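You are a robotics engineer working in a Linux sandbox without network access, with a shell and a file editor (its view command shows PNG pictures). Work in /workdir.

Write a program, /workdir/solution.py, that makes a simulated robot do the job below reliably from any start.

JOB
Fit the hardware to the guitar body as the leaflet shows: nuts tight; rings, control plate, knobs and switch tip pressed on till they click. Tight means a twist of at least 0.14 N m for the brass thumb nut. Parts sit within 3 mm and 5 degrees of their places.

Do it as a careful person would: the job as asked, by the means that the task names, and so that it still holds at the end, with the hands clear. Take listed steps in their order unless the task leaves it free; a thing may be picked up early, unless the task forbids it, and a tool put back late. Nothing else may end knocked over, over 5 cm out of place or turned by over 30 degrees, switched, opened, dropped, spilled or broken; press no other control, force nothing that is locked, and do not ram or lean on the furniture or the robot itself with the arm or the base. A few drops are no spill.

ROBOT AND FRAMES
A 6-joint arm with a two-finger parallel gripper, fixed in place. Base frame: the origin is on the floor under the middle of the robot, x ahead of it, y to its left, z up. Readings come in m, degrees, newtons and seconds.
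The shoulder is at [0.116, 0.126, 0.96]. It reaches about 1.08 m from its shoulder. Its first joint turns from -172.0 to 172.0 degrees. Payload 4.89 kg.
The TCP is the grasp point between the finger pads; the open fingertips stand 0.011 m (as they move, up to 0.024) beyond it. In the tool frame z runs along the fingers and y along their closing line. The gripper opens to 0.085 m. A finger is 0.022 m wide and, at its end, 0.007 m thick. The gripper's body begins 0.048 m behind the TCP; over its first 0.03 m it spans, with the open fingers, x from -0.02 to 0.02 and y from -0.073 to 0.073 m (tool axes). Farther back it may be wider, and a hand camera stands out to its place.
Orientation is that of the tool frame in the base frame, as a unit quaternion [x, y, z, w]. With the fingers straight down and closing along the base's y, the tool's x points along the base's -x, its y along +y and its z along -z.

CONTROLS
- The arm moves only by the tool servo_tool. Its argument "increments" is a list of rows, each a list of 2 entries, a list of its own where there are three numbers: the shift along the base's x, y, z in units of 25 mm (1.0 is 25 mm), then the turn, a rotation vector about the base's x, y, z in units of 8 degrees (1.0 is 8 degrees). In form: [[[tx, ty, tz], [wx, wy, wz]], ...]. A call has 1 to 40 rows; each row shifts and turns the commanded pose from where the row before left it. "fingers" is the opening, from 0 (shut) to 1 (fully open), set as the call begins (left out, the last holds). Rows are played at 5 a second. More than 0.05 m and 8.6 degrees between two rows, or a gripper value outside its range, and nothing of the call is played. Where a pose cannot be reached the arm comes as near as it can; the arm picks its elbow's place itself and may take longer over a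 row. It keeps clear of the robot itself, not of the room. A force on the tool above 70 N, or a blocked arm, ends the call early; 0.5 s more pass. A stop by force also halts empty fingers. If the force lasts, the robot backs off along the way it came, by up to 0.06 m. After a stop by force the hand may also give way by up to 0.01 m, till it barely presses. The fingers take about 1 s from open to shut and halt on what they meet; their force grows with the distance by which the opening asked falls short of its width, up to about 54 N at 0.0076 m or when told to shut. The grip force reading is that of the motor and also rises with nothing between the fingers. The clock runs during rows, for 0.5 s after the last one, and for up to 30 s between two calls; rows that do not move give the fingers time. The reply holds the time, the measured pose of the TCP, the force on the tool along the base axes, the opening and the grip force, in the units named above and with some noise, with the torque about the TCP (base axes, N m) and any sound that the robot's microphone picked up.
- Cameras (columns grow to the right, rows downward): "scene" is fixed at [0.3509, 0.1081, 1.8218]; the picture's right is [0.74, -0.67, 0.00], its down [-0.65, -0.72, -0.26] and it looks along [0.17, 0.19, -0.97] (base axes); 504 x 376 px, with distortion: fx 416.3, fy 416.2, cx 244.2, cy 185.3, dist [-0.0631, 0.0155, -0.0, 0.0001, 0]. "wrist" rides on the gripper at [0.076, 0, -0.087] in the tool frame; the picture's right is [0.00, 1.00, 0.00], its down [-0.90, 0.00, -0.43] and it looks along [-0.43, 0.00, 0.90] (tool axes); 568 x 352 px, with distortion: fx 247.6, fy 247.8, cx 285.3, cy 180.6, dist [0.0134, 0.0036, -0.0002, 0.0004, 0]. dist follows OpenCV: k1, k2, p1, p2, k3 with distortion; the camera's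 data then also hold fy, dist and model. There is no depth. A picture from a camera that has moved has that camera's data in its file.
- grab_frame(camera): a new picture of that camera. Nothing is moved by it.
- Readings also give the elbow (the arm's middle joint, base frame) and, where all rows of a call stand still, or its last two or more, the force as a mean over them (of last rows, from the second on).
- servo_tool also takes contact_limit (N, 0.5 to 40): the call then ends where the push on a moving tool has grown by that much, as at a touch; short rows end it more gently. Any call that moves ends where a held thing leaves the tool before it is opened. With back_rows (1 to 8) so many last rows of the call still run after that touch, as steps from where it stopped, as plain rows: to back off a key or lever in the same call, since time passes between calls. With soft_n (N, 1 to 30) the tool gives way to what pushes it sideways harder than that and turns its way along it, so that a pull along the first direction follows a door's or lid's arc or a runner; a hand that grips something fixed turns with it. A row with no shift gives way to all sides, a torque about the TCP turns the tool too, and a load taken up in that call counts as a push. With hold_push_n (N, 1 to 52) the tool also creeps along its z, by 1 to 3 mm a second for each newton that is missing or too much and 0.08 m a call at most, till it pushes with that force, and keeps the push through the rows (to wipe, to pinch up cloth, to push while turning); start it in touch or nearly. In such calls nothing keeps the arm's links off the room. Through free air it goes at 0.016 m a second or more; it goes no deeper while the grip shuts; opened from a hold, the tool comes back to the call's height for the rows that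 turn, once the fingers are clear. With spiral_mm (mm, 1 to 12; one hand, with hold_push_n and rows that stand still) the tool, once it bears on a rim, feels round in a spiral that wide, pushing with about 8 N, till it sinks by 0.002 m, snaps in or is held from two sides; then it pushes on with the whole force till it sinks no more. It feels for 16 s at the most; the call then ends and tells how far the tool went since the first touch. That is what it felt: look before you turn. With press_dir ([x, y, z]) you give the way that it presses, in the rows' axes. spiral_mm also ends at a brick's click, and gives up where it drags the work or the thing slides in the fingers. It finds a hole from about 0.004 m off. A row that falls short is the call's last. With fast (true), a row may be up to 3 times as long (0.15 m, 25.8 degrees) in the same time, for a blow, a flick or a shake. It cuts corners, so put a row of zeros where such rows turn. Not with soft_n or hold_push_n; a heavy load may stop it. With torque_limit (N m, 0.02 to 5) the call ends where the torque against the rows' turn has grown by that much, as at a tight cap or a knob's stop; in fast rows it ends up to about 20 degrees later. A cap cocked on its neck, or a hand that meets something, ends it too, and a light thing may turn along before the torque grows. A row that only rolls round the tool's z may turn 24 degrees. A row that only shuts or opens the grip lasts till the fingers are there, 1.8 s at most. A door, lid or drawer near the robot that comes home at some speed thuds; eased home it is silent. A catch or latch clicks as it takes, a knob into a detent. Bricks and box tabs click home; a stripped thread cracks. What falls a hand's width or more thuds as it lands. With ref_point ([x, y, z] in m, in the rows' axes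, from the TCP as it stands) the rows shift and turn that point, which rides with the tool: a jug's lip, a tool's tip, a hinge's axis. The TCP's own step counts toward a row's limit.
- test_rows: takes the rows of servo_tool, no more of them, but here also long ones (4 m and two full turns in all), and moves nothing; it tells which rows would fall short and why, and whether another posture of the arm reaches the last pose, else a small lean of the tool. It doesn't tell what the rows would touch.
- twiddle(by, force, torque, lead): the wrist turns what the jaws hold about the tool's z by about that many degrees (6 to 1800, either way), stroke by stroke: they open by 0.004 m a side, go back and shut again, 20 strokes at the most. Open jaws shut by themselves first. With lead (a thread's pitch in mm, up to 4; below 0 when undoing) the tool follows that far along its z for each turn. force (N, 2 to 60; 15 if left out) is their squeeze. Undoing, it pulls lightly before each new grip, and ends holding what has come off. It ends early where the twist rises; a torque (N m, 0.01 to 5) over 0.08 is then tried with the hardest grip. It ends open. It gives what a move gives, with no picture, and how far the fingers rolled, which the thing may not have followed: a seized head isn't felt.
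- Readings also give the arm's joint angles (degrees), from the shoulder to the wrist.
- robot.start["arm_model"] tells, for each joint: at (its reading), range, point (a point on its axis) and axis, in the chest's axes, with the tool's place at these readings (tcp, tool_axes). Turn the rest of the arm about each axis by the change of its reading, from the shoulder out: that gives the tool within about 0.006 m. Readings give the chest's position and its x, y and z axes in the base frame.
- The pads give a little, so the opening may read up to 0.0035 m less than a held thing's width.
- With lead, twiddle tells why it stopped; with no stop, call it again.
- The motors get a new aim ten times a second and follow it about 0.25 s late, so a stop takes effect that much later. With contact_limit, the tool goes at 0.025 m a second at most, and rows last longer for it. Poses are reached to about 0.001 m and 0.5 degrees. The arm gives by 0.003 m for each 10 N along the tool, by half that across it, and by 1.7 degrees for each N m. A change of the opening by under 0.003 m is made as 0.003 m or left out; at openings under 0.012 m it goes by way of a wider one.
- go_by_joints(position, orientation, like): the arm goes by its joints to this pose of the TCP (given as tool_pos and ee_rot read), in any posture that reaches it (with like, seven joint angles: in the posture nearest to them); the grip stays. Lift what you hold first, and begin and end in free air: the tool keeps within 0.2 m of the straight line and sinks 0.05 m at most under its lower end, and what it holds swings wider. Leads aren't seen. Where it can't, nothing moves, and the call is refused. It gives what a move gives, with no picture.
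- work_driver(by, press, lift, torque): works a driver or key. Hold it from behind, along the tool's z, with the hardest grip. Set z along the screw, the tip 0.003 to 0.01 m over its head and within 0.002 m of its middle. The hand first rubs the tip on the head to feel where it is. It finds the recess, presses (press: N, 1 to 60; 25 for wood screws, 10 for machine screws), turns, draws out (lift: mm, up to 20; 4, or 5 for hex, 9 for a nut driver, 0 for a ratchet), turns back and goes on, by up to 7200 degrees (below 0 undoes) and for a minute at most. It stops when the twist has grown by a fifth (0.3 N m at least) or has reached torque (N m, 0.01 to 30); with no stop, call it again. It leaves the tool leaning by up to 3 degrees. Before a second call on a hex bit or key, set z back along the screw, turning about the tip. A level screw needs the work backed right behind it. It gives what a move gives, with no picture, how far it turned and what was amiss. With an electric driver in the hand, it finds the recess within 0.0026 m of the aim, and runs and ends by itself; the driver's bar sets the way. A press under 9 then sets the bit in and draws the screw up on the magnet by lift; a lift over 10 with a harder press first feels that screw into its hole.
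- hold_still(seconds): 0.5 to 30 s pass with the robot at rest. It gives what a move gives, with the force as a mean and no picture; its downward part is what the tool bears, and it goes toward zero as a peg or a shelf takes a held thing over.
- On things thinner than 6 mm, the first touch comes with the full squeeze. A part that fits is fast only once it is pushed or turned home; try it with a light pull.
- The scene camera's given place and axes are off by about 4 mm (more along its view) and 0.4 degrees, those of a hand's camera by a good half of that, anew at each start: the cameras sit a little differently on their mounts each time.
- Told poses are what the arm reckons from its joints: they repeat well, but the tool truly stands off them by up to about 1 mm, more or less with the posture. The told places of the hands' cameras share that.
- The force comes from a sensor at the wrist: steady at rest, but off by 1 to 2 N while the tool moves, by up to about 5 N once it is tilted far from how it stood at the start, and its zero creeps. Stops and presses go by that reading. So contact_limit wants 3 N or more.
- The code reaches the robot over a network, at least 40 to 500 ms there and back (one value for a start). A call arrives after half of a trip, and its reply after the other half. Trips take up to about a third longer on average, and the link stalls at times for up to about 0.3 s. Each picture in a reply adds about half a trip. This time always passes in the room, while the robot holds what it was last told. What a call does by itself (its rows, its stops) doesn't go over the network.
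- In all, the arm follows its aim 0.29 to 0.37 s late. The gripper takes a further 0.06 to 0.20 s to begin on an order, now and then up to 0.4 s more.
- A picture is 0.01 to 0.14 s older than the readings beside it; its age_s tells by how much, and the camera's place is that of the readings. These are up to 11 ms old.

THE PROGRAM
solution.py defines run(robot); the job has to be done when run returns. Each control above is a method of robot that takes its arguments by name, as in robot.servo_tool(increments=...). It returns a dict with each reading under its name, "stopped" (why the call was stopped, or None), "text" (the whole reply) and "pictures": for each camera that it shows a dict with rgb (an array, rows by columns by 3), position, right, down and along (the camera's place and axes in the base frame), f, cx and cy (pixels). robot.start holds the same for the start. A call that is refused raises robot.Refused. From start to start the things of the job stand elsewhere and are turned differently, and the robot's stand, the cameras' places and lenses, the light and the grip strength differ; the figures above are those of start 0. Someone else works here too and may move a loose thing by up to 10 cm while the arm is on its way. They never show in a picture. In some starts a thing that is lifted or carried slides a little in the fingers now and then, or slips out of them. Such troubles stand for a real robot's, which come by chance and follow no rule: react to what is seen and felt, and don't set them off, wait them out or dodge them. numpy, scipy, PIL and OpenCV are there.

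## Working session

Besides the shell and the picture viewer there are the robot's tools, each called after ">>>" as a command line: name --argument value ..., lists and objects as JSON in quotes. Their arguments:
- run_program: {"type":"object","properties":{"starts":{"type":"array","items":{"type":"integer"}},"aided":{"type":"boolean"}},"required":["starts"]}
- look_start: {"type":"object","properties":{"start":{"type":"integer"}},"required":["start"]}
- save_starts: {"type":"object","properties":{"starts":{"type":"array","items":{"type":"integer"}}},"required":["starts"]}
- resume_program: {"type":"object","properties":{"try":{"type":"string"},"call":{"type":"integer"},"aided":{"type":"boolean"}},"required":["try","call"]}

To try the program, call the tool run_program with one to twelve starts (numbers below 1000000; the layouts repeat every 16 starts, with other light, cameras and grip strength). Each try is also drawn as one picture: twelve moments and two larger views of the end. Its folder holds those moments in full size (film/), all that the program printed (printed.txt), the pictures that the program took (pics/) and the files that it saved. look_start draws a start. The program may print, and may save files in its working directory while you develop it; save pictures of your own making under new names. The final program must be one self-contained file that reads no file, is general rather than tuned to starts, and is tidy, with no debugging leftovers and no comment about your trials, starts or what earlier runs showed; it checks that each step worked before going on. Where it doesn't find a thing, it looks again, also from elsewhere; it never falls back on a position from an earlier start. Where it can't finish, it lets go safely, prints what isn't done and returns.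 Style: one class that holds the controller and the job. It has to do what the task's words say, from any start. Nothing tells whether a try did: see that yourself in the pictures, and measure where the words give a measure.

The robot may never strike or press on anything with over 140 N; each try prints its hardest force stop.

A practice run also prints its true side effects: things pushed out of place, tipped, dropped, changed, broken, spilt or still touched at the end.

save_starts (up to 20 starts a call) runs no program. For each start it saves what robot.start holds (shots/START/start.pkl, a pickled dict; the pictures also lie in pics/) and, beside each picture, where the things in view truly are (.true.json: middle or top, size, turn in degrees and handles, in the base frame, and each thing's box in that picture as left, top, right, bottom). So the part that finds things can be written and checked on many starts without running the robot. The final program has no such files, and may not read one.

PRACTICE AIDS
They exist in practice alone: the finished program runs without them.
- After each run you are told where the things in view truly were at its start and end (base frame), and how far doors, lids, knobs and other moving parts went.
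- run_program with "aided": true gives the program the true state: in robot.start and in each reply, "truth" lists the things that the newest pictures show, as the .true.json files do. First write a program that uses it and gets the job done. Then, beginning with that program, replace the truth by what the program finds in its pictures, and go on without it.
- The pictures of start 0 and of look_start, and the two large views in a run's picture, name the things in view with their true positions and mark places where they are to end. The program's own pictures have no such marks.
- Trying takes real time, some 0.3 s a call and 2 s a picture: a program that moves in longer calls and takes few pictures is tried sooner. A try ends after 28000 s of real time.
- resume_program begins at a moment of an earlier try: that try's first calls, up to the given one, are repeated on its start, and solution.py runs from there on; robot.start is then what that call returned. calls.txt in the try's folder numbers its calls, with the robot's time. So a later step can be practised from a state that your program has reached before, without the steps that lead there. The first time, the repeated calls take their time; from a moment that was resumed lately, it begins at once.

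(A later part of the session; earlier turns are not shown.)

>>> run_program --starts '[406,407,408,409,410,411]'

```text
start 406: the program ran to its end; ended at 1605 s after 566 calls; force stops 0; side effects: none; picture: runs/051_start406/film.png
truly, at the start (base frame, m): guitar body middle [0.697, 0.406, 0.773], turned -41.0 degrees; maple pickup middle [0.964, 0.274, 0.762], turned 3.0 degrees; walnut pickup middle [1.021, 0.2, 0.762], turned -51.0 degrees; bridge middle [0.412, 0.687, 0.747], turned -68.0 degrees; tailpiece middle [0.536, 0.67, 0.755], turned -45.0 degrees; pickup ring middle [0.869, 0.181, 0.753], turned -51.0 degrees; pickup ring middle [0.947, 0.137, 0.753], turned -75.0 degrees; brass thumb nut middle [0.556, 0.617, 0.755], turned -45.0 degrees; brass thumb nut middle [0.494, 0.79, 0.746], turned -86.0 degrees; control plate middle [0.456, 0.582, 0.764], turned -132.0 degrees; wooden knob middle [0.393, 0.513, 0.748], turned 113.0 degrees; wooden knob middle [0.376, 0.597, 0.757], turned 124.0 degrees; switch tip middle [0.597, 0.635, 0.755], turned 171.0 degrees
truly, at the end (base frame, m): guitar body middle [0.696, 0.406, 0.773], turned -41.0 degrees; maple pickup middle [0.745, 0.365, 0.781], turned -41.0 degrees; walnut pickup middle [0.69, 0.414, 0.781], turned 139.0 degrees; bridge middle [0.651, 0.448, 0.791], turned 139.0 degrees; tailpiece middle [0.614, 0.479, 0.788], turned -41.0 degrees; pickup ring middle [0.69, 0.413, 0.785], turned -41.0 degrees; pickup ring middle [0.745, 0.365, 0.785], turned -41.0 degrees; brass thumb nut middle [0.587, 0.448, 0.8], turned -68.0 degrees; brass thumb nut middle [0.641, 0.51, 0.8], turned -15.0 degrees; control plate middle [0.584, 0.378, 0.784], turned -41.0 degrees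; wooden knob middle [0.557, 0.402, 0.793], turned 102.0 degrees; wooden knob middle [0.584, 0.378, 0.793], turned 86.0 degrees; switch tip middle [0.612, 0.354, 0.794], turned -50.0 degrees; hardware board middle [0.488, 0.622, 0.744], turned -45.0 degrees; guitar leaflet middle [0.929, 0.626, 0.873], turned -40.0 degrees
Trouble: the maple pickup has slipped out of the fingers
All the hardware is fitted.

start 407: the program ran to its end; ended at 1486 s after 514 calls; force stops 0; side effects: none; picture: runs/051_start407/film.png
truly, at the start (base frame, m): guitar body middle [0.541, 0.381, 0.773], turned -45.0 degrees; maple pickup middle [0.824, 0.251, 0.762], turned -75.0 degrees; walnut pickup middle [0.893, 0.207, 0.762], turned 103.0 degrees; bridge middle [0.366, 0.705, 0.756], turned -45.0 degrees; tailpiece middle [0.395, 0.67, 0.755], turned -45.0 degrees; pickup ring middle [0.699, 0.177, 0.753], turned 23.0 degrees; pickup ring middle [0.774, 0.117, 0.753], turned -45.0 degrees; brass thumb nut middle [0.317, 0.639, 0.755], turned -63.0 degrees; brass thumb nut middle [0.432, 0.774, 0.746], turned -145.0 degrees; control plate middle [0.332, 0.556, 0.764], turned -108.0 degrees; wooden knob middle [0.272, 0.494, 0.748], turned -150.0 degrees; wooden knob middle [0.243, 0.602, 0.757], turned -134.0 degrees; switch tip middle [0.343, 0.724, 0.755], turned 41.0 degrees; pickup board middle [0.785, 0.184, 0.744], turned -45.0 degrees; guitar leaflet middle [0.77, 0.626, 0.873], turned -44.0 degrees
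truly, at the end (base frame, m): guitar body middle [0.541, 0.381, 0.773], turned -45.0 degrees; maple pickup middle [0.587, 0.336, 0.781], turned 135.0 degrees; walnut pickup middle [0.534, 0.389, 0.781], turned -45.0 degrees; bridge middle [0.498, 0.425, 0.791], turned -45.0 degrees; tailpiece middle [0.464, 0.459, 0.788], turned -45.0 degrees; pickup ring middle [0.535, 0.389, 0.785], turned 136.0 degrees; pickup ring middle [0.587, 0.336, 0.785], turned 135.0 degrees; brass thumb nut middle [0.435, 0.43, 0.8], turned -118.0 degrees; brass thumb nut middle [0.493, 0.488, 0.8], turned 165.0 degrees; control plate middle [0.427, 0.36, 0.784], turned -45.0 degrees; wooden knob middle [0.402, 0.385, 0.793], turned -172.0 degrees; wooden knob middle [0.427, 0.36, 0.793], turned -173.0 degrees; switch tip middle [0.453, 0.335, 0.794], turned 120.0 degrees; hardware board middle [0.346, 0.622, 0.744], turned -45.0 degrees; guitar leaflet middle [0.77, 0.626, 0.873], turned -44.0 degrees
All the hardware is fitted.

start 408: the program ran to its end; ended at 1601 s after 578 calls; force stops 0; side effects: none; picture: runs/051_start408/film.png
truly, at the start (base frame, m): guitar body middle [0.721, 0.488, 0.773], turned -45.0 degrees; maple pickup middle [0.951, 0.336, 0.762], turned -45.0 degrees; walnut pickup middle [1.066, 0.264, 0.76], turned -171.0 degrees; bridge middle [0.359, 0.71, 0.747], turned 114.0 degrees; tailpiece middle [0.523, 0.7, 0.755], turned 40.0 degrees; pickup ring middle [0.859, 0.244, 0.753], turned -45.0 degrees; pickup ring middle [0.916, 0.187, 0.753], turned -45.0 degrees; brass thumb nut middle [0.529, 0.605, 0.746], turned -22.0 degrees; brass thumb nut middle [0.503, 0.84, 0.746], turned -84.0 degrees; control plate middle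 [0.47, 0.675, 0.764], turned -45.0 degrees; wooden knob middle [0.393, 0.586, 0.748], turned -131.0 degrees; wooden knob middle [0.536, 0.774, 0.757], turned -123.0 degrees; switch tip middle [0.377, 0.648, 0.755], turned -103.0 degrees
truly, at the end (base frame, m): guitar body middle [0.716, 0.486, 0.773], turned -48.0 degrees; maple pickup middle [0.76, 0.439, 0.781], turned -48.0 degrees; walnut pickup middle [0.711, 0.494, 0.781], turned 132.0 degrees; bridge middle [0.676, 0.532, 0.791], turned -47.0 degrees; tailpiece middle [0.643, 0.568, 0.788], turned 132.0 degrees; pickup ring middle [0.711, 0.494, 0.785], turned 133.0 degrees; pickup ring middle [0.761, 0.439, 0.785], turned 133.0 degrees; brass thumb nut middle [0.613, 0.54, 0.8], turned -153.0 degrees; brass thumb nut middle [0.673, 0.595, 0.8], turned -81.0 degrees; control plate middle [0.602, 0.47, 0.784], turned -48.0 degrees; wooden knob middle [0.578, 0.497, 0.793], turned -144.0 degrees; wooden knob middle [0.602, 0.47, 0.793], turned -143.0 degrees; switch tip middle [0.626, 0.444, 0.794], turned -80.0 degrees; hardware board middle [0.488, 0.693, 0.744], turned -45.0 degrees; guitar leaflet middle [0.929, 0.7, 0.873], turned -47.0 degrees
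All the hardware is fitted.

start 409: the program ran to its end; ended at 1801 s after 661 calls; force stops 0; side effects: none; picture: runs/051_start409/film.png
truly, at the start (base frame, m): guitar body middle [0.615, 0.523, 0.773], turned -45.0 degrees; maple pickup middle [0.828, 0.391, 0.762], turned -42.0 degrees; walnut pickup middle [0.981, 0.32, 0.753], turned 156.0 degrees; bridge middle [0.392, 0.838, 0.756], turned -127.0 degrees; tailpiece middle [0.43, 0.776, 0.755], turned -45.0 degrees; pickup ring middle [0.741, 0.295, 0.753], turned -42.0 degrees; pickup ring middle [0.801, 0.241, 0.753], turned -42.0 degrees; brass thumb nut middle [0.476, 0.675, 0.746], turned 46.0 degrees; brass thumb nut middle [0.535, 0.771, 0.748], turned -20.0 degrees; control plate middle [0.364, 0.711, 0.764], turned -45.0 degrees; wooden knob middle [0.284, 0.764, 0.748], turned 93.0 degrees; wooden knob middle [0.364, 0.576, 0.748], turned 107.0 degrees; switch tip middle [0.342, 0.791, 0.755], turned 144.0 degrees
truly, at the end (base frame, m): guitar body middle [0.617, 0.522, 0.773], turned -45.0 degrees; maple pickup middle [0.664, 0.478, 0.781], turned -45.0 degrees; walnut pickup middle [0.611, 0.53, 0.781], turned -45.0 degrees; bridge middle [0.574, 0.566, 0.791], turned 135.0 degrees; tailpiece middle [0.54, 0.6, 0.788], turned -45.0 degrees; pickup ring middle [0.611, 0.53, 0.785], turned 136.0 degrees; pickup ring middle [0.663, 0.478, 0.785], turned 135.0 degrees; brass thumb nut middle [0.511, 0.571, 0.8], turned -33.0 degrees; brass thumb nut middle [0.569, 0.629, 0.8], turned 36.0 degrees; control plate middle [0.503, 0.501, 0.784], turned -45.0 degrees; wooden knob middle [0.503, 0.501, 0.793], turned -10.0 degrees; wooden knob middle [0.478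, 0.527, 0.793], turned 22.0 degrees; switch tip middle [0.529, 0.476, 0.794], turned -23.0 degrees; hardware board middle [0.382, 0.728, 0.744], turned -45.0 degrees; guitar leaflet middle [0.824, 0.728, 0.873], turned -48.0 degrees; pickup board middle [0.808, 0.309, 0.744], turned -42.0 degrees
Trouble: the ring has slipped out of the fingers
Trouble: the ring is not in its place
Trouble: the fingers did not close on the ring
Trouble: the fingers did not close on the ring
Trouble: the fingers did not close on the ring
All the hardware is fitted.

start 410: the program ran to its end; ended at 1486 s after 569 calls; force stops 0; side effects: none; picture: runs/051_start410/film.png
truly, at the start (base frame, m): guitar body middle [0.685, 0.452, 0.773], turned -45.0 degrees; maple pickup middle [0.928, 0.298, 0.762], turned 50.0 degrees; walnut pickup middle [0.873, 0.073, 0.762], turned -135.0 degrees; bridge middle [0.452, 0.757, 0.756], turned -99.0 degrees; tailpiece middle [0.501, 0.706, 0.755], turned -45.0 degrees; pickup ring middle [0.805, 0.217, 0.753], turned 149.0 degrees; pickup ring middle [0.921, 0.166, 0.753], turned -142.0 degrees; brass thumb nut middle [0.531, 0.596, 0.746], turned -111.0 degrees; brass thumb nut middle [0.493, 0.82, 0.749], turned -42.0 degrees; control plate middle [0.435, 0.64, 0.764], turned -45.0 degrees; wooden knob middle [0.31, 0.596, 0.748], turned -109.0 degrees; wooden knob middle [0.377, 0.572, 0.757], turned 55.0 degrees; switch tip middle [0.416, 0.531, 0.755], turned 114.0 degrees
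truly, at the end (base frame, m): guitar body middle [0.685, 0.453, 0.773], turned -45.0 degrees; maple pickup middle [0.732, 0.408, 0.781], turned -45.0 degrees; walnut pickup middle [0.68, 0.461, 0.781], turned 134.0 degrees; bridge middle [0.643, 0.497, 0.791], turned -45.0 degrees; tailpiece middle [0.609, 0.531, 0.788], turned -45.0 degrees; pickup ring middle [0.679, 0.46, 0.785], turned -45.0 degrees; pickup ring middle [0.732, 0.408, 0.785], turned -45.0 degrees; brass thumb nut middle [0.58, 0.502, 0.8], turned -73.0 degrees; brass thumb nut middle [0.638, 0.56, 0.8], turned 120.0 degrees; control plate middle [0.572, 0.432, 0.784], turned -45.0 degrees; wooden knob middle [0.547, 0.458, 0.793], turned -127.0 degrees; wooden knob middle [0.572, 0.432, 0.793], turned 36.0 degrees; switch tip middle [0.597, 0.407, 0.794], turned -97.0 degrees; hardware board middle [0.453, 0.658, 0.744], turned -45.0 degrees; guitar leaflet middle [0.885, 0.668, 0.873], turned -43.0 degrees
Trouble: the ring has slipped out of the fingers
Trouble: the nut has slipped out of the fingers
All the hardware is fitted.

start 411: the program ran to its end; ended at 1408 s after 539 calls; force stops 0; side effects: none; picture: runs/051_start411/film.png
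truly, at the start (base frame, m): guitar body middle [0.685, 0.452, 0.773], turned -45.0 degrees; maple pickup middle [0.935, 0.3, 0.762], turned 110.0 degrees; walnut pickup middle [1.002, 0.206, 0.76], turned -67.0 degrees; bridge middle [0.472, 0.74, 0.756], turned -45.0 degrees; tailpiece middle [0.539, 0.6, 0.746], turned 143.0 degrees; pickup ring middle [0.835, 0.206, 0.753], turned -38.0 degrees; pickup ring middle [0.901, 0.148, 0.753], turned -66.0 degrees; brass thumb nut middle [0.502, 0.632, 0.755], turned 0.0 degrees; brass thumb nut middle [0.509, 0.837, 0.746], turned -4.0 degrees; control plate middle [0.435, 0.64, 0.764], turned -45.0 degrees; wooden knob middle [0.393, 0.544, 0.757], turned -121.0 degrees; wooden knob middle [0.406, 0.742, 0.748], turned -158.0 degrees; switch tip middle [0.558, 0.683, 0.755], turned -19.0 degrees
truly, at the end (base frame, m): guitar body middle [0.685, 0.452, 0.773], turned -45.0 degrees; maple pickup middle [0.732, 0.408, 0.781], turned 135.0 degrees; walnut pickup middle [0.679, 0.46, 0.781], turned 135.0 degrees; bridge middle [0.643, 0.497, 0.791], turned -45.0 degrees; tailpiece middle [0.608, 0.531, 0.788], turned 135.0 degrees; pickup ring middle [0.679, 0.46, 0.785], turned 136.0 degrees; pickup ring middle [0.732, 0.408, 0.785], turned -45.0 degrees; brass thumb nut middle [0.58, 0.502, 0.8], turned -47.0 degrees; brass thumb nut middle [0.637, 0.56, 0.8], turned 65.0 degrees; control plate middle [0.572, 0.432, 0.784], turned -45.0 degrees; wooden knob middle [0.547, 0.457, 0.793], turned -140.0 degrees; wooden knob middle [0.572, 0.432, 0.793], turned -81.0 degrees; switch tip middle [0.597, 0.406, 0.794], turned -95.0 degrees; hardware board middle [0.453, 0.657, 0.744], turned -45.0 degrees; guitar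 leaflet middle [0.888, 0.656, 0.873], turned -44.0 degrees
All the hardware is fitted.
```

```bash
cd /workdir && md5sum solution.py
```

```text
624c14331c29302a22657b33e399df37  solution.py
```

>>> run_program --starts '[412,413,414,415,420,421]'

```text
start 412: the program ran to its end; ended at 1599 s after 589 calls; force stops 0; side effects: none; picture: runs/052_start412/film.png
truly, at the start (base frame, m): guitar body middle [0.578, 0.361, 0.773], turned -48.0 degrees; maple pickup middle [0.827, 0.269, 0.762], turned -147.0 degrees; walnut pickup middle [0.975, 0.191, 0.758], turned 30.0 degrees; bridge middle [0.361, 0.679, 0.756], turned -53.0 degrees; tailpiece middle [0.426, 0.632, 0.755], turned -48.0 degrees; pickup ring middle [0.772, 0.149, 0.753], turned -30.0 degrees; pickup ring middle [0.862, 0.138, 0.753], turned 139.0 degrees; brass thumb nut middle [0.396, 0.649, 0.755], turned 42.0 degrees; brass thumb nut middle [0.514, 0.682, 0.746], turned 2.0 degrees; control plate middle [0.357, 0.57, 0.764], turned -48.0 degrees; wooden knob middle [0.276, 0.594, 0.757], turned -32.0 degrees; wooden knob middle [0.306, 0.63, 0.757], turned -69.0 degrees; switch tip middle [0.343, 0.428, 0.746], turned -98.0 degrees
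truly, at the end (base frame, m): guitar body middle [0.573, 0.36, 0.773], turned -50.0 degrees; maple pickup middle [0.617, 0.312, 0.781], turned 130.0 degrees; walnut pickup middle [0.569, 0.368, 0.781], turned 130.0 degrees; bridge middle [0.535, 0.408, 0.791], turned -49.0 degrees; tailpiece middle [0.503, 0.444, 0.788], turned -49.0 degrees; pickup ring middle [0.568, 0.368, 0.785], turned 130.0 degrees; pickup ring middle [0.616, 0.312, 0.785], turned -49.0 degrees; brass thumb nut middle [0.472, 0.418, 0.8], turned 9.0 degrees; brass thumb nut middle [0.534, 0.471, 0.8], turned -35.0 degrees; control plate middle [0.459, 0.349, 0.784], turned -49.0 degrees; wooden knob middle [0.435, 0.376, 0.793], turned -61.0 degrees; wooden knob middle [0.459, 0.349, 0.793], turned -87.0 degrees; switch tip middle [0.482, 0.321, 0.794], turned -8.0 degrees; hardware board middle [0.375, 0.587, 0.744], turned -48.0 degrees; guitar leaflet middle [0.82, 0.587, 0.873], turned -40.0 degrees
All the hardware is fitted.

start 413: the program ran to its end; ended at 1416 s after 513 calls; force stops 0; side effects: none; picture: runs/052_start413/film.png
truly, at the start (base frame, m): guitar body middle [0.63, 0.397, 0.773], turned -46.0 degrees; maple pickup middle [0.88, 0.219, 0.762], turned -47.0 degrees; walnut pickup middle [0.972, 0.177, 0.761], turned 78.0 degrees; bridge middle [0.475, 0.608, 0.756], turned 33.0 degrees; tailpiece middle [0.419, 0.647, 0.755], turned -45.0 degrees; pickup ring middle [0.735, 0.153, 0.753], turned 42.0 degrees; pickup ring middle [0.81, 0.081, 0.753], turned -45.0 degrees; brass thumb nut middle [0.413, 0.488, 0.746], turned 64.0 degrees; brass thumb nut middle [0.541, 0.66, 0.746], turned -168.0 degrees; control plate middle [0.353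, 0.581, 0.764], turned -45.0 degrees; wooden knob middle [0.371, 0.456, 0.748], turned 66.0 degrees; wooden knob middle [0.295, 0.47, 0.748], turned 109.0 degrees; switch tip middle [0.26, 0.53, 0.755], turned -81.0 degrees; hardware board middle [0.371, 0.599, 0.744], turned -45.0 degrees
truly, at the end (base frame, m): guitar body middle [0.63, 0.398, 0.773], turned -45.0 degrees; maple pickup middle [0.676, 0.353, 0.781], turned 134.0 degrees; walnut pickup middle [0.625, 0.405, 0.781], turned 135.0 degrees; bridge middle [0.588, 0.443, 0.791], turned 135.0 degrees; tailpiece middle [0.555, 0.477, 0.788], turned -46.0 degrees; pickup ring middle [0.624, 0.405, 0.785], turned 134.0 degrees; pickup ring middle [0.676, 0.353, 0.785], turned 134.0 degrees; brass thumb nut middle [0.525, 0.448, 0.8], turned 32.0 degrees; brass thumb nut middle [0.584, 0.506, 0.8], turned 158.0 degrees; control plate middle [0.517, 0.378, 0.784], turned -45.0 degrees; wooden knob middle [0.517, 0.378, 0.793], turned 112.0 degrees; wooden knob middle [0.491, 0.404, 0.793], turned 98.0 degrees; switch tip middle [0.542, 0.352, 0.794], turned -127.0 degrees; hardware board middle [0.371, 0.599, 0.744], turned -45.0 degrees; guitar leaflet middle [0.817, 0.592, 0.873], turned -51.0 degrees
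All the hardware is fitted.

start 414: the program ran to its end; ended at 1582 s after 604 calls; force stops 0; side effects: none; picture: runs/052_start414/film.png
truly, at the start (base frame, m): guitar body middle [0.615, 0.452, 0.773], turned -45.0 degrees; maple pickup middle [0.842, 0.319, 0.762], turned -47.0 degrees; walnut pickup middle [0.928, 0.217, 0.76], turned -143.0 degrees; bridge middle [0.401, 0.74, 0.756], turned -45.0 degrees; tailpiece middle [0.43, 0.706, 0.755], turned -45.0 degrees; pickup ring middle [0.77, 0.245, 0.753], turned -27.0 degrees; pickup ring middle [0.802, 0.171, 0.753], turned -47.0 degrees; brass thumb nut middle [0.481, 0.608, 0.746], turned 134.0 degrees; brass thumb nut middle [0.535, 0.704, 0.746], turned -41.0 degrees; control plate middle [0.423, 0.611, 0.764], turned 46.0 degrees; wooden knob middle [0.296, 0.58, 0.757], turned -165.0 degrees; wooden knob middle [0.34, 0.75, 0.749], turned 46.0 degrees; switch tip middle [0.249, 0.609, 0.755], turned -157.0 degrees
truly, at the end (base frame, m): guitar body middle [0.614, 0.452, 0.773], turned -45.0 degrees; maple pickup middle [0.661, 0.408, 0.781], turned 135.0 degrees; walnut pickup middle [0.609, 0.46, 0.781], turned -45.0 degrees; bridge middle [0.572, 0.497, 0.791], turned -45.0 degrees; tailpiece middle [0.538, 0.531, 0.788], turned -45.0 degrees; pickup ring middle [0.608, 0.46, 0.785], turned 136.0 degrees; pickup ring middle [0.661, 0.408, 0.785], turned -45.0 degrees; brass thumb nut middle [0.509, 0.502, 0.8], turned 32.0 degrees; brass thumb nut middle [0.567, 0.56, 0.8], turned -45.0 degrees; control plate middle [0.501, 0.432, 0.784], turned -45.0 degrees; wooden knob middle [0.476, 0.457, 0.793], turned 172.0 degrees; wooden knob middle [0.501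, 0.432, 0.793], turned 111.0 degrees; switch tip middle [0.526, 0.406, 0.794], turned 125.0 degrees; hardware board middle [0.382, 0.658, 0.744], turned -45.0 degrees; guitar leaflet middle [0.833, 0.654, 0.873], turned -43.0 degrees; pickup board middle [0.814, 0.238, 0.744], turned -47.0 degrees
Trouble: the ring has slipped out of the fingers
Trouble: the ring is not in its place
Trouble: the ring has slipped out of the fingers
Trouble: the bridge has slipped out of the fingers
All the hardware is fitted.

start 415: the program ran to its end; ended at 1502 s after 570 calls; force stops 0; side effects: none; picture: runs/052_start415/film.png
truly, at the start (base frame, m): guitar body middle [0.589, 0.441, 0.773], turned -45.0 degrees; maple pickup middle [0.848, 0.24, 0.762], turned 139.0 degrees; walnut pickup middle [0.867, 0.149, 0.762], turned -136.0 degrees; bridge middle [0.365, 0.705, 0.756], turned -45.0 degrees; tailpiece middle [0.394, 0.67, 0.755], turned -45.0 degrees; pickup ring middle [0.717, 0.169, 0.753], turned -52.0 degrees; pickup ring middle [0.766, 0.107, 0.753], turned -52.0 degrees; brass thumb nut middle [0.445, 0.616, 0.755], turned -176.0 degrees; brass thumb nut middle [0.462, 0.752, 0.746], turned -22.0 degrees; control plate middle [0.329, 0.605, 0.764], turned -45.0 degrees; wooden knob middle [0.252, 0.515, 0.748], turned -5.0 degrees; wooden knob middle [0.322, 0.539, 0.757], turned 113.0 degrees; switch tip middle [0.332, 0.477, 0.746], turned -153.0 degrees; hardware board middle [0.346, 0.622, 0.744], turned -45.0 degrees
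truly, at the end (base frame, m): guitar body middle [0.588, 0.441, 0.773], turned -45.0 degrees; maple pickup middle [0.635, 0.397, 0.781], turned 135.0 degrees; walnut pickup middle [0.583, 0.449, 0.781], turned 135.0 degrees; bridge middle [0.545, 0.485, 0.791], turned -44.0 degrees; tailpiece middle [0.511, 0.519, 0.788], turned -44.0 degrees; pickup ring middle [0.582, 0.449, 0.785], turned -44.0 degrees; pickup ring middle [0.635, 0.397, 0.785], turned -44.0 degrees; brass thumb nut middle [0.482, 0.49, 0.8], turned 150.0 degrees; brass thumb nut middle [0.54, 0.548, 0.8], turned -55.0 degrees; control plate middle [0.475, 0.42, 0.784], turned -45.0 degrees; wooden knob middle [0.45, 0.445, 0.793], turned -14.0 degrees; wooden knob middle [0.475, 0.42, 0.793], turned 98.0 degrees; switch tip middle [0.501, 0.394, 0.794], turned 74.0 degrees; hardware board middle [0.346, 0.622, 0.744], turned -45.0 degrees; guitar leaflet middle [0.783, 0.633, 0.873], turned -48.0 degrees
Trouble: the ring is no longer where it was
All the hardware is fitted.

start 420: the program ran to its end; ended at 1698 s after 565 calls; force stops 0; side effects: none; picture: runs/052_start420/film.png
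truly, at the start (base frame, m): guitar body middle [0.562, 0.471, 0.773], turned -47.0 degrees; maple pickup middle [0.774, 0.301, 0.762], turned -45.0 degrees; walnut pickup middle [0.862, 0.2, 0.76], turned -144.0 degrees; bridge middle [0.284, 0.751, 0.755], turned -12.0 degrees; tailpiece middle [0.359, 0.706, 0.755], turned -45.0 degrees; pickup ring middle [0.664, 0.223, 0.753], turned 27.0 degrees; pickup ring middle [0.787, 0.165, 0.753], turned 47.0 degrees; brass thumb nut middle [0.369, 0.583, 0.749], turned -140.0 degrees; brass thumb nut middle [0.454, 0.757, 0.746], turned 41.0 degrees; control plate middle [0.293, 0.64, 0.764], turned -45.0 degrees; wooden knob middle [0.192, 0.595, 0.757], turned 83.0 degrees; wooden knob middle [0.155, 0.647, 0.749], turned -132.0 degrees; switch tip middle [0.319, 0.534, 0.746], turned 104.0 degrees; hardware board middle [0.311, 0.658, 0.744], turned -45.0 degrees
truly, at the end (base frame, m): guitar body middle [0.561, 0.471, 0.773], turned -47.0 degrees; maple pickup middle [0.606, 0.425, 0.781], turned -47.0 degrees; walnut pickup middle [0.555, 0.479, 0.781], turned 133.0 degrees; bridge middle [0.519, 0.517, 0.791], turned -47.0 degrees; tailpiece middle [0.487, 0.552, 0.788], turned -47.0 degrees; pickup ring middle [0.555, 0.479, 0.785], turned 133.0 degrees; pickup ring middle [0.606, 0.425, 0.785], turned 133.0 degrees; brass thumb nut middle [0.457, 0.524, 0.8], turned 132.0 degrees; brass thumb nut middle [0.517, 0.58, 0.8], turned -5.0 degrees; control plate middle [0.447, 0.454, 0.784], turned -47.0 degrees; wooden knob middle [0.423, 0.48, 0.793], turned 64.0 degrees; wooden knob middle [0.447, 0.454, 0.793], turned 155.0 degrees; switch tip middle [0.472, 0.428, 0.794], turned -102.0 degrees; hardware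 board middle [0.311, 0.658, 0.744], turned -45.0 degrees; guitar leaflet middle [0.752, 0.655, 0.873], turned -42.0 degrees
All the hardware is fitted.

start 421: the program ran to its end; ended at 1715 s after 613 calls; force stops 0; side effects: none; picture: runs/052_start421/film.png
truly, at the start (base frame, m): guitar body middle [0.579, 0.488, 0.773], turned -45.0 degrees; maple pickup middle [0.847, 0.317, 0.762], turned -18.0 degrees; walnut pickup middle [0.894, 0.236, 0.76], turned -110.0 degrees; bridge middle [0.3, 0.774, 0.747], turned 137.0 degrees; tailpiece middle [0.394, 0.741, 0.755], turned -45.0 degrees; pickup ring middle [0.701, 0.247, 0.753], turned -167.0 degrees; pickup ring middle [0.774, 0.188, 0.753], turned -45.0 degrees; brass thumb nut middle [0.414, 0.612, 0.746], turned 163.0 degrees; brass thumb nut middle [0.523, 0.741, 0.746], turned 161.0 degrees; control plate middle [0.329, 0.675, 0.764], turned -45.0 degrees; wooden knob middle [0.24, 0.601, 0.749], turned 122.0 degrees; wooden knob middle [0.22, 0.644, 0.757], turned -120.0 degrees; switch tip middle [0.237, 0.716, 0.746], turned 120.0 degrees
truly, at the end (base frame, m): guitar body middle [0.579, 0.488, 0.773], turned -45.0 degrees; maple pickup middle [0.626, 0.444, 0.781], turned -45.0 degrees; walnut pickup middle [0.574, 0.496, 0.781], turned -45.0 degrees; bridge middle [0.536, 0.532, 0.791], turned 135.0 degrees; tailpiece middle [0.502, 0.566, 0.788], turned -45.0 degrees; pickup ring middle [0.573, 0.496, 0.785], turned -45.0 degrees; pickup ring middle [0.626, 0.444, 0.785], turned 135.0 degrees; brass thumb nut middle [0.473, 0.537, 0.8], turned 57.0 degrees; brass thumb nut middle [0.531, 0.595, 0.8], turned 133.0 degrees; control plate middle [0.466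, 0.467, 0.784], turned -45.0 degrees; wooden knob middle [0.44, 0.493, 0.793], turned -59.0 degrees; wooden knob middle [0.466, 0.467, 0.793], turned -162.0 degrees; switch tip middle [0.491, 0.442, 0.794], turned 72.0 degrees; guitar leaflet middle [0.791, 0.699, 0.873], turned -44.0 degrees; hardware board middle [0.346, 0.694, 0.744], turned -45.0 degrees; red patch lead middle [0.538, 0.935, 0.748]
All the hardware is fitted.
```

```bash
cd /workdir; cat > /tmp/chk.py <<'EOF'
import numpy as np
# guitar x y yaw | maple, walnut, bridge, tailpiece, ring, ring, nut, nut, plate, knob, knob, tip (mm) | yaws of the long parts
D={406:"696 406 -41|745 365 690 414 651 448 614 479 690 413 745 365 587 448 641 510 584 378 557 402 584 378 612 354|-41 139 139 -41 -41 -41 -41",
407:"541 381 -45|587 336 534 389 498 425 464 459 535 389 587 336 435 430 493 488 427 360 402 385 427 360 453 335|135 -45 -45 -45 136 135 -45",
408:"716 486 -48|760 439 711 494 676 532 643 568 711 494 761 439 613 540 673 595 602 470 578 497 602 470 626 444|-48 132 -47 132 133 133 -48",
409:"617 522 -45|664 478 611 530 574 566 540 600 611 530 663 478 511 571 569 629 503 501 478 527 503 501 529 476|-45 -45 135 -45 136 135 -45",
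410:"685 453 -45|732 408 680 461 643 497 609 531 679 460 732 408 580 502 638 560 572 432 547 458 572 432 597 407|-45 134 -45 -45 -45 -45 -45",
411:"685 452 -45|732 408 679 460 643 497 608 531 679 460 732 408 580 502 637 560 572 432 547 457 572 432 597 406|135 135 -45 135 136 -45 -45",
412:"573 360 -50|617 312 569 368 535 408 503 444 568 368 616 312 472 418 534 471 459 349 435 376 459 349 482 321|130 130 -49 -49 130 -49 -49",
413:"630 398 -45|676 353 625 405 588 443 555 477 624 405 676 353 525 448 584 506 517 378 491 404 517 378 542 352|134 135 135 -46 134 134 -45",
414:"614 452 -45|661 408 609 460 572 497 538 531 608 460 661 408 509 502 567 560 501 432 476 457 501 432 526 406|135 -45 -45 -45 136 -45 -45",
415:"588 441 -45|635 397 583 449 545 485 511 519 582 449 635 397 482 490 540 548 475 420 450 445 475 420 501 394|135 135 -44 -44 -44 -44 -45",
420:"561 471 -47|606 425 555 479 519 517 487 552 555 479 606 425 457 524 517 580 447 454 423 480 447 454 472 428|-47 133 -47 -47 133 133 -47",
421:"579 488 -45|626 444 574 496 536 532 502 566 573 496 626 444 473 537 531 595 466 467 440 493 466 467 491 442|-45 -45 135 -45 -45 135 -45"}
N=np.array([(63.8,0),(-10,0),(-62,0),(-110,0),(-10,0),(63.8,0),(-110,-41),(-110,41),(-66.1,-96),(-102.1,-96),(-66.1,-96),(-30.1,-96)])
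L={}
for s,t in D.items():
    g,p,y=[np.array(x.split(),float) for x in t.split('|')]; a=np.radians(g[2]); R=np.array([[np.cos(a),np.sin(a)],[-np.sin(a),np.cos(a)]])
    L[s]=((p.reshape(-1,2)-g[:2])@R.T-N, abs((y-g[2]+90)%180-90).max())
o=np.mean([v[0] for v in L.values()],(0,1)); print("middle of the body's box against my frame",o.round(1))
for s,(d,y) in L.items(): print(s,'worst %.1f mm'%np.hypot(*(d-o).T).max(),'%d deg'%y)
EOF
python /tmp/chk.py; python - <<'EOF'
import cv2,glob,numpy as np
ims=[]
for d in sorted(glob.glob('/workdir/runs/05[12]_start*')):
    im=cv2.imread(sorted(glob.glob(d+'/film/*.png'))[-1]); im=cv2.resize(im,(420,314),interpolation=cv2.INTER_AREA); cv2.putText(im,d[-3:],(4,18),0,.6,(0,255,255),2); ims.append(im)
cv2.imwrite('/workdir/a.png',np.vstack([np.hstack(ims[k:k+4]) for k in (0,4,8)]))
EOF
md5sum solution.py runs/05[12]_start*/solution.py | cut -c1-32 | uniq -c; cat runs/05[12]_start*/printed.txt | sort | uniq -c; grep -nE "#" solution.py | cut -c1-140; grep -c "^class " solution.py
```

```text
middle of the body's box against my frame [0.6 1.4]
406 worst 0.9 mm 0 deg
407 worst 1.4 mm 1 deg
408 worst 1.4 mm 1 deg
409 worst 0.9 mm 1 deg
410 worst 0.8 mm 1 deg
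411 worst 0.9 mm 1 deg
412 worst 1.6 mm 1 deg
413 worst 1.6 mm 1 deg
414 worst 0.8 mm 1 deg
415 worst 1.2 mm 1 deg
420 worst 1.1 mm 0 deg
421 worst 0.8 mm 0 deg
     13 624c14331c29302a22657b33e399df37
     12 All the hardware is fitted.
      1 Trouble: the bridge has slipped out of the fingers
      3 Trouble: the fingers did not close on the ring
      1 Trouble: the maple pickup has slipped out of the fingers
      1 Trouble: the nut has slipped out of the fingers
      4 Trouble: the ring has slipped out of the fingers
      1 Trouble: the ring is no longer where it was
      2 Trouble: the ring is not in its place
19:# The tone of each paint on a level face, against that of the table, and how far it may stray.
26:# How the tone changes on an upright face; there brass mirrors the table.
30:# ---------------------------------------------------------------- geometry
96:# ---------------------------------------------------------------- solid models
454:# ---------------------------------------------------------------- pictures
646:# ---------------------------------------------------------------- searching
722:# ---------------------------------------------------------------- the controller and the job
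730:    SNUG, TIGHT = 0.2, 0.3  # N m; the wrist stops well short of the torque that it is asked for
732:    SIDEWAYS = (-0.74, 0.94)  # beyond these the open fingers near the forearm, or the wrist's axes fall in line
765:    # ---- readings and motion
926:    # ---- room for the hand
987:    # ---- looking
1037:    # ---- finding the guitar, the leaflet and the mats
1160:    # ---- finding the parts
1339:    # ---- planning a grasp
1435:    # ---- taking and setting down
1565:    # ---- fitting the parts
1798:    # ---- the job
1
```

View /workdir/a.png

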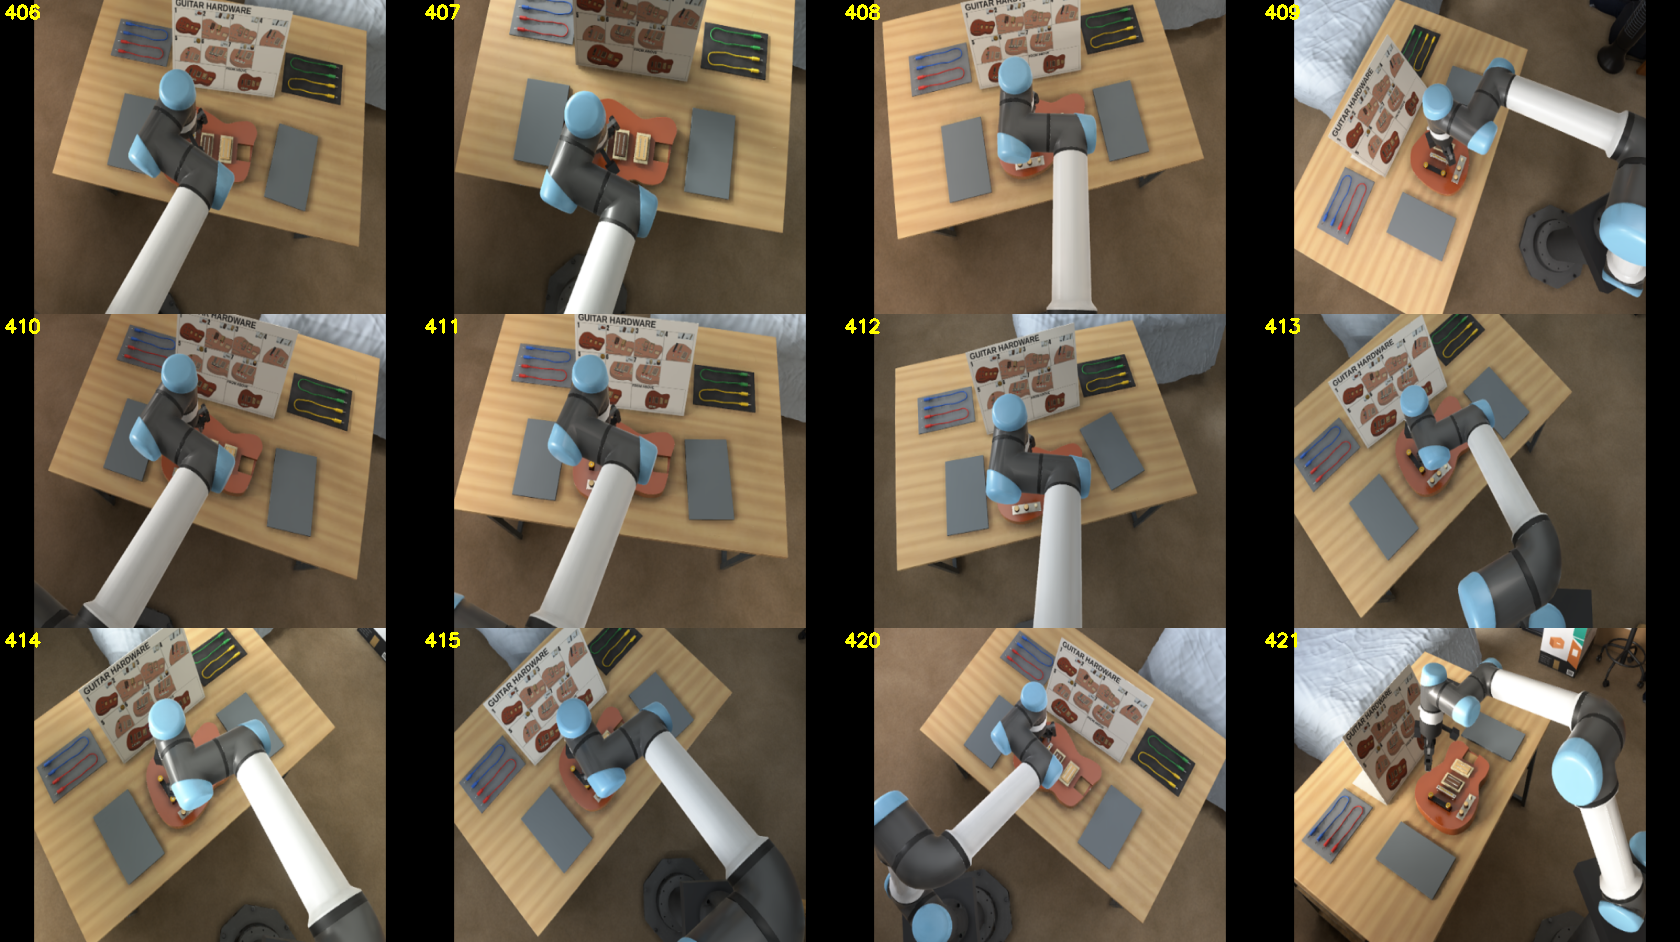

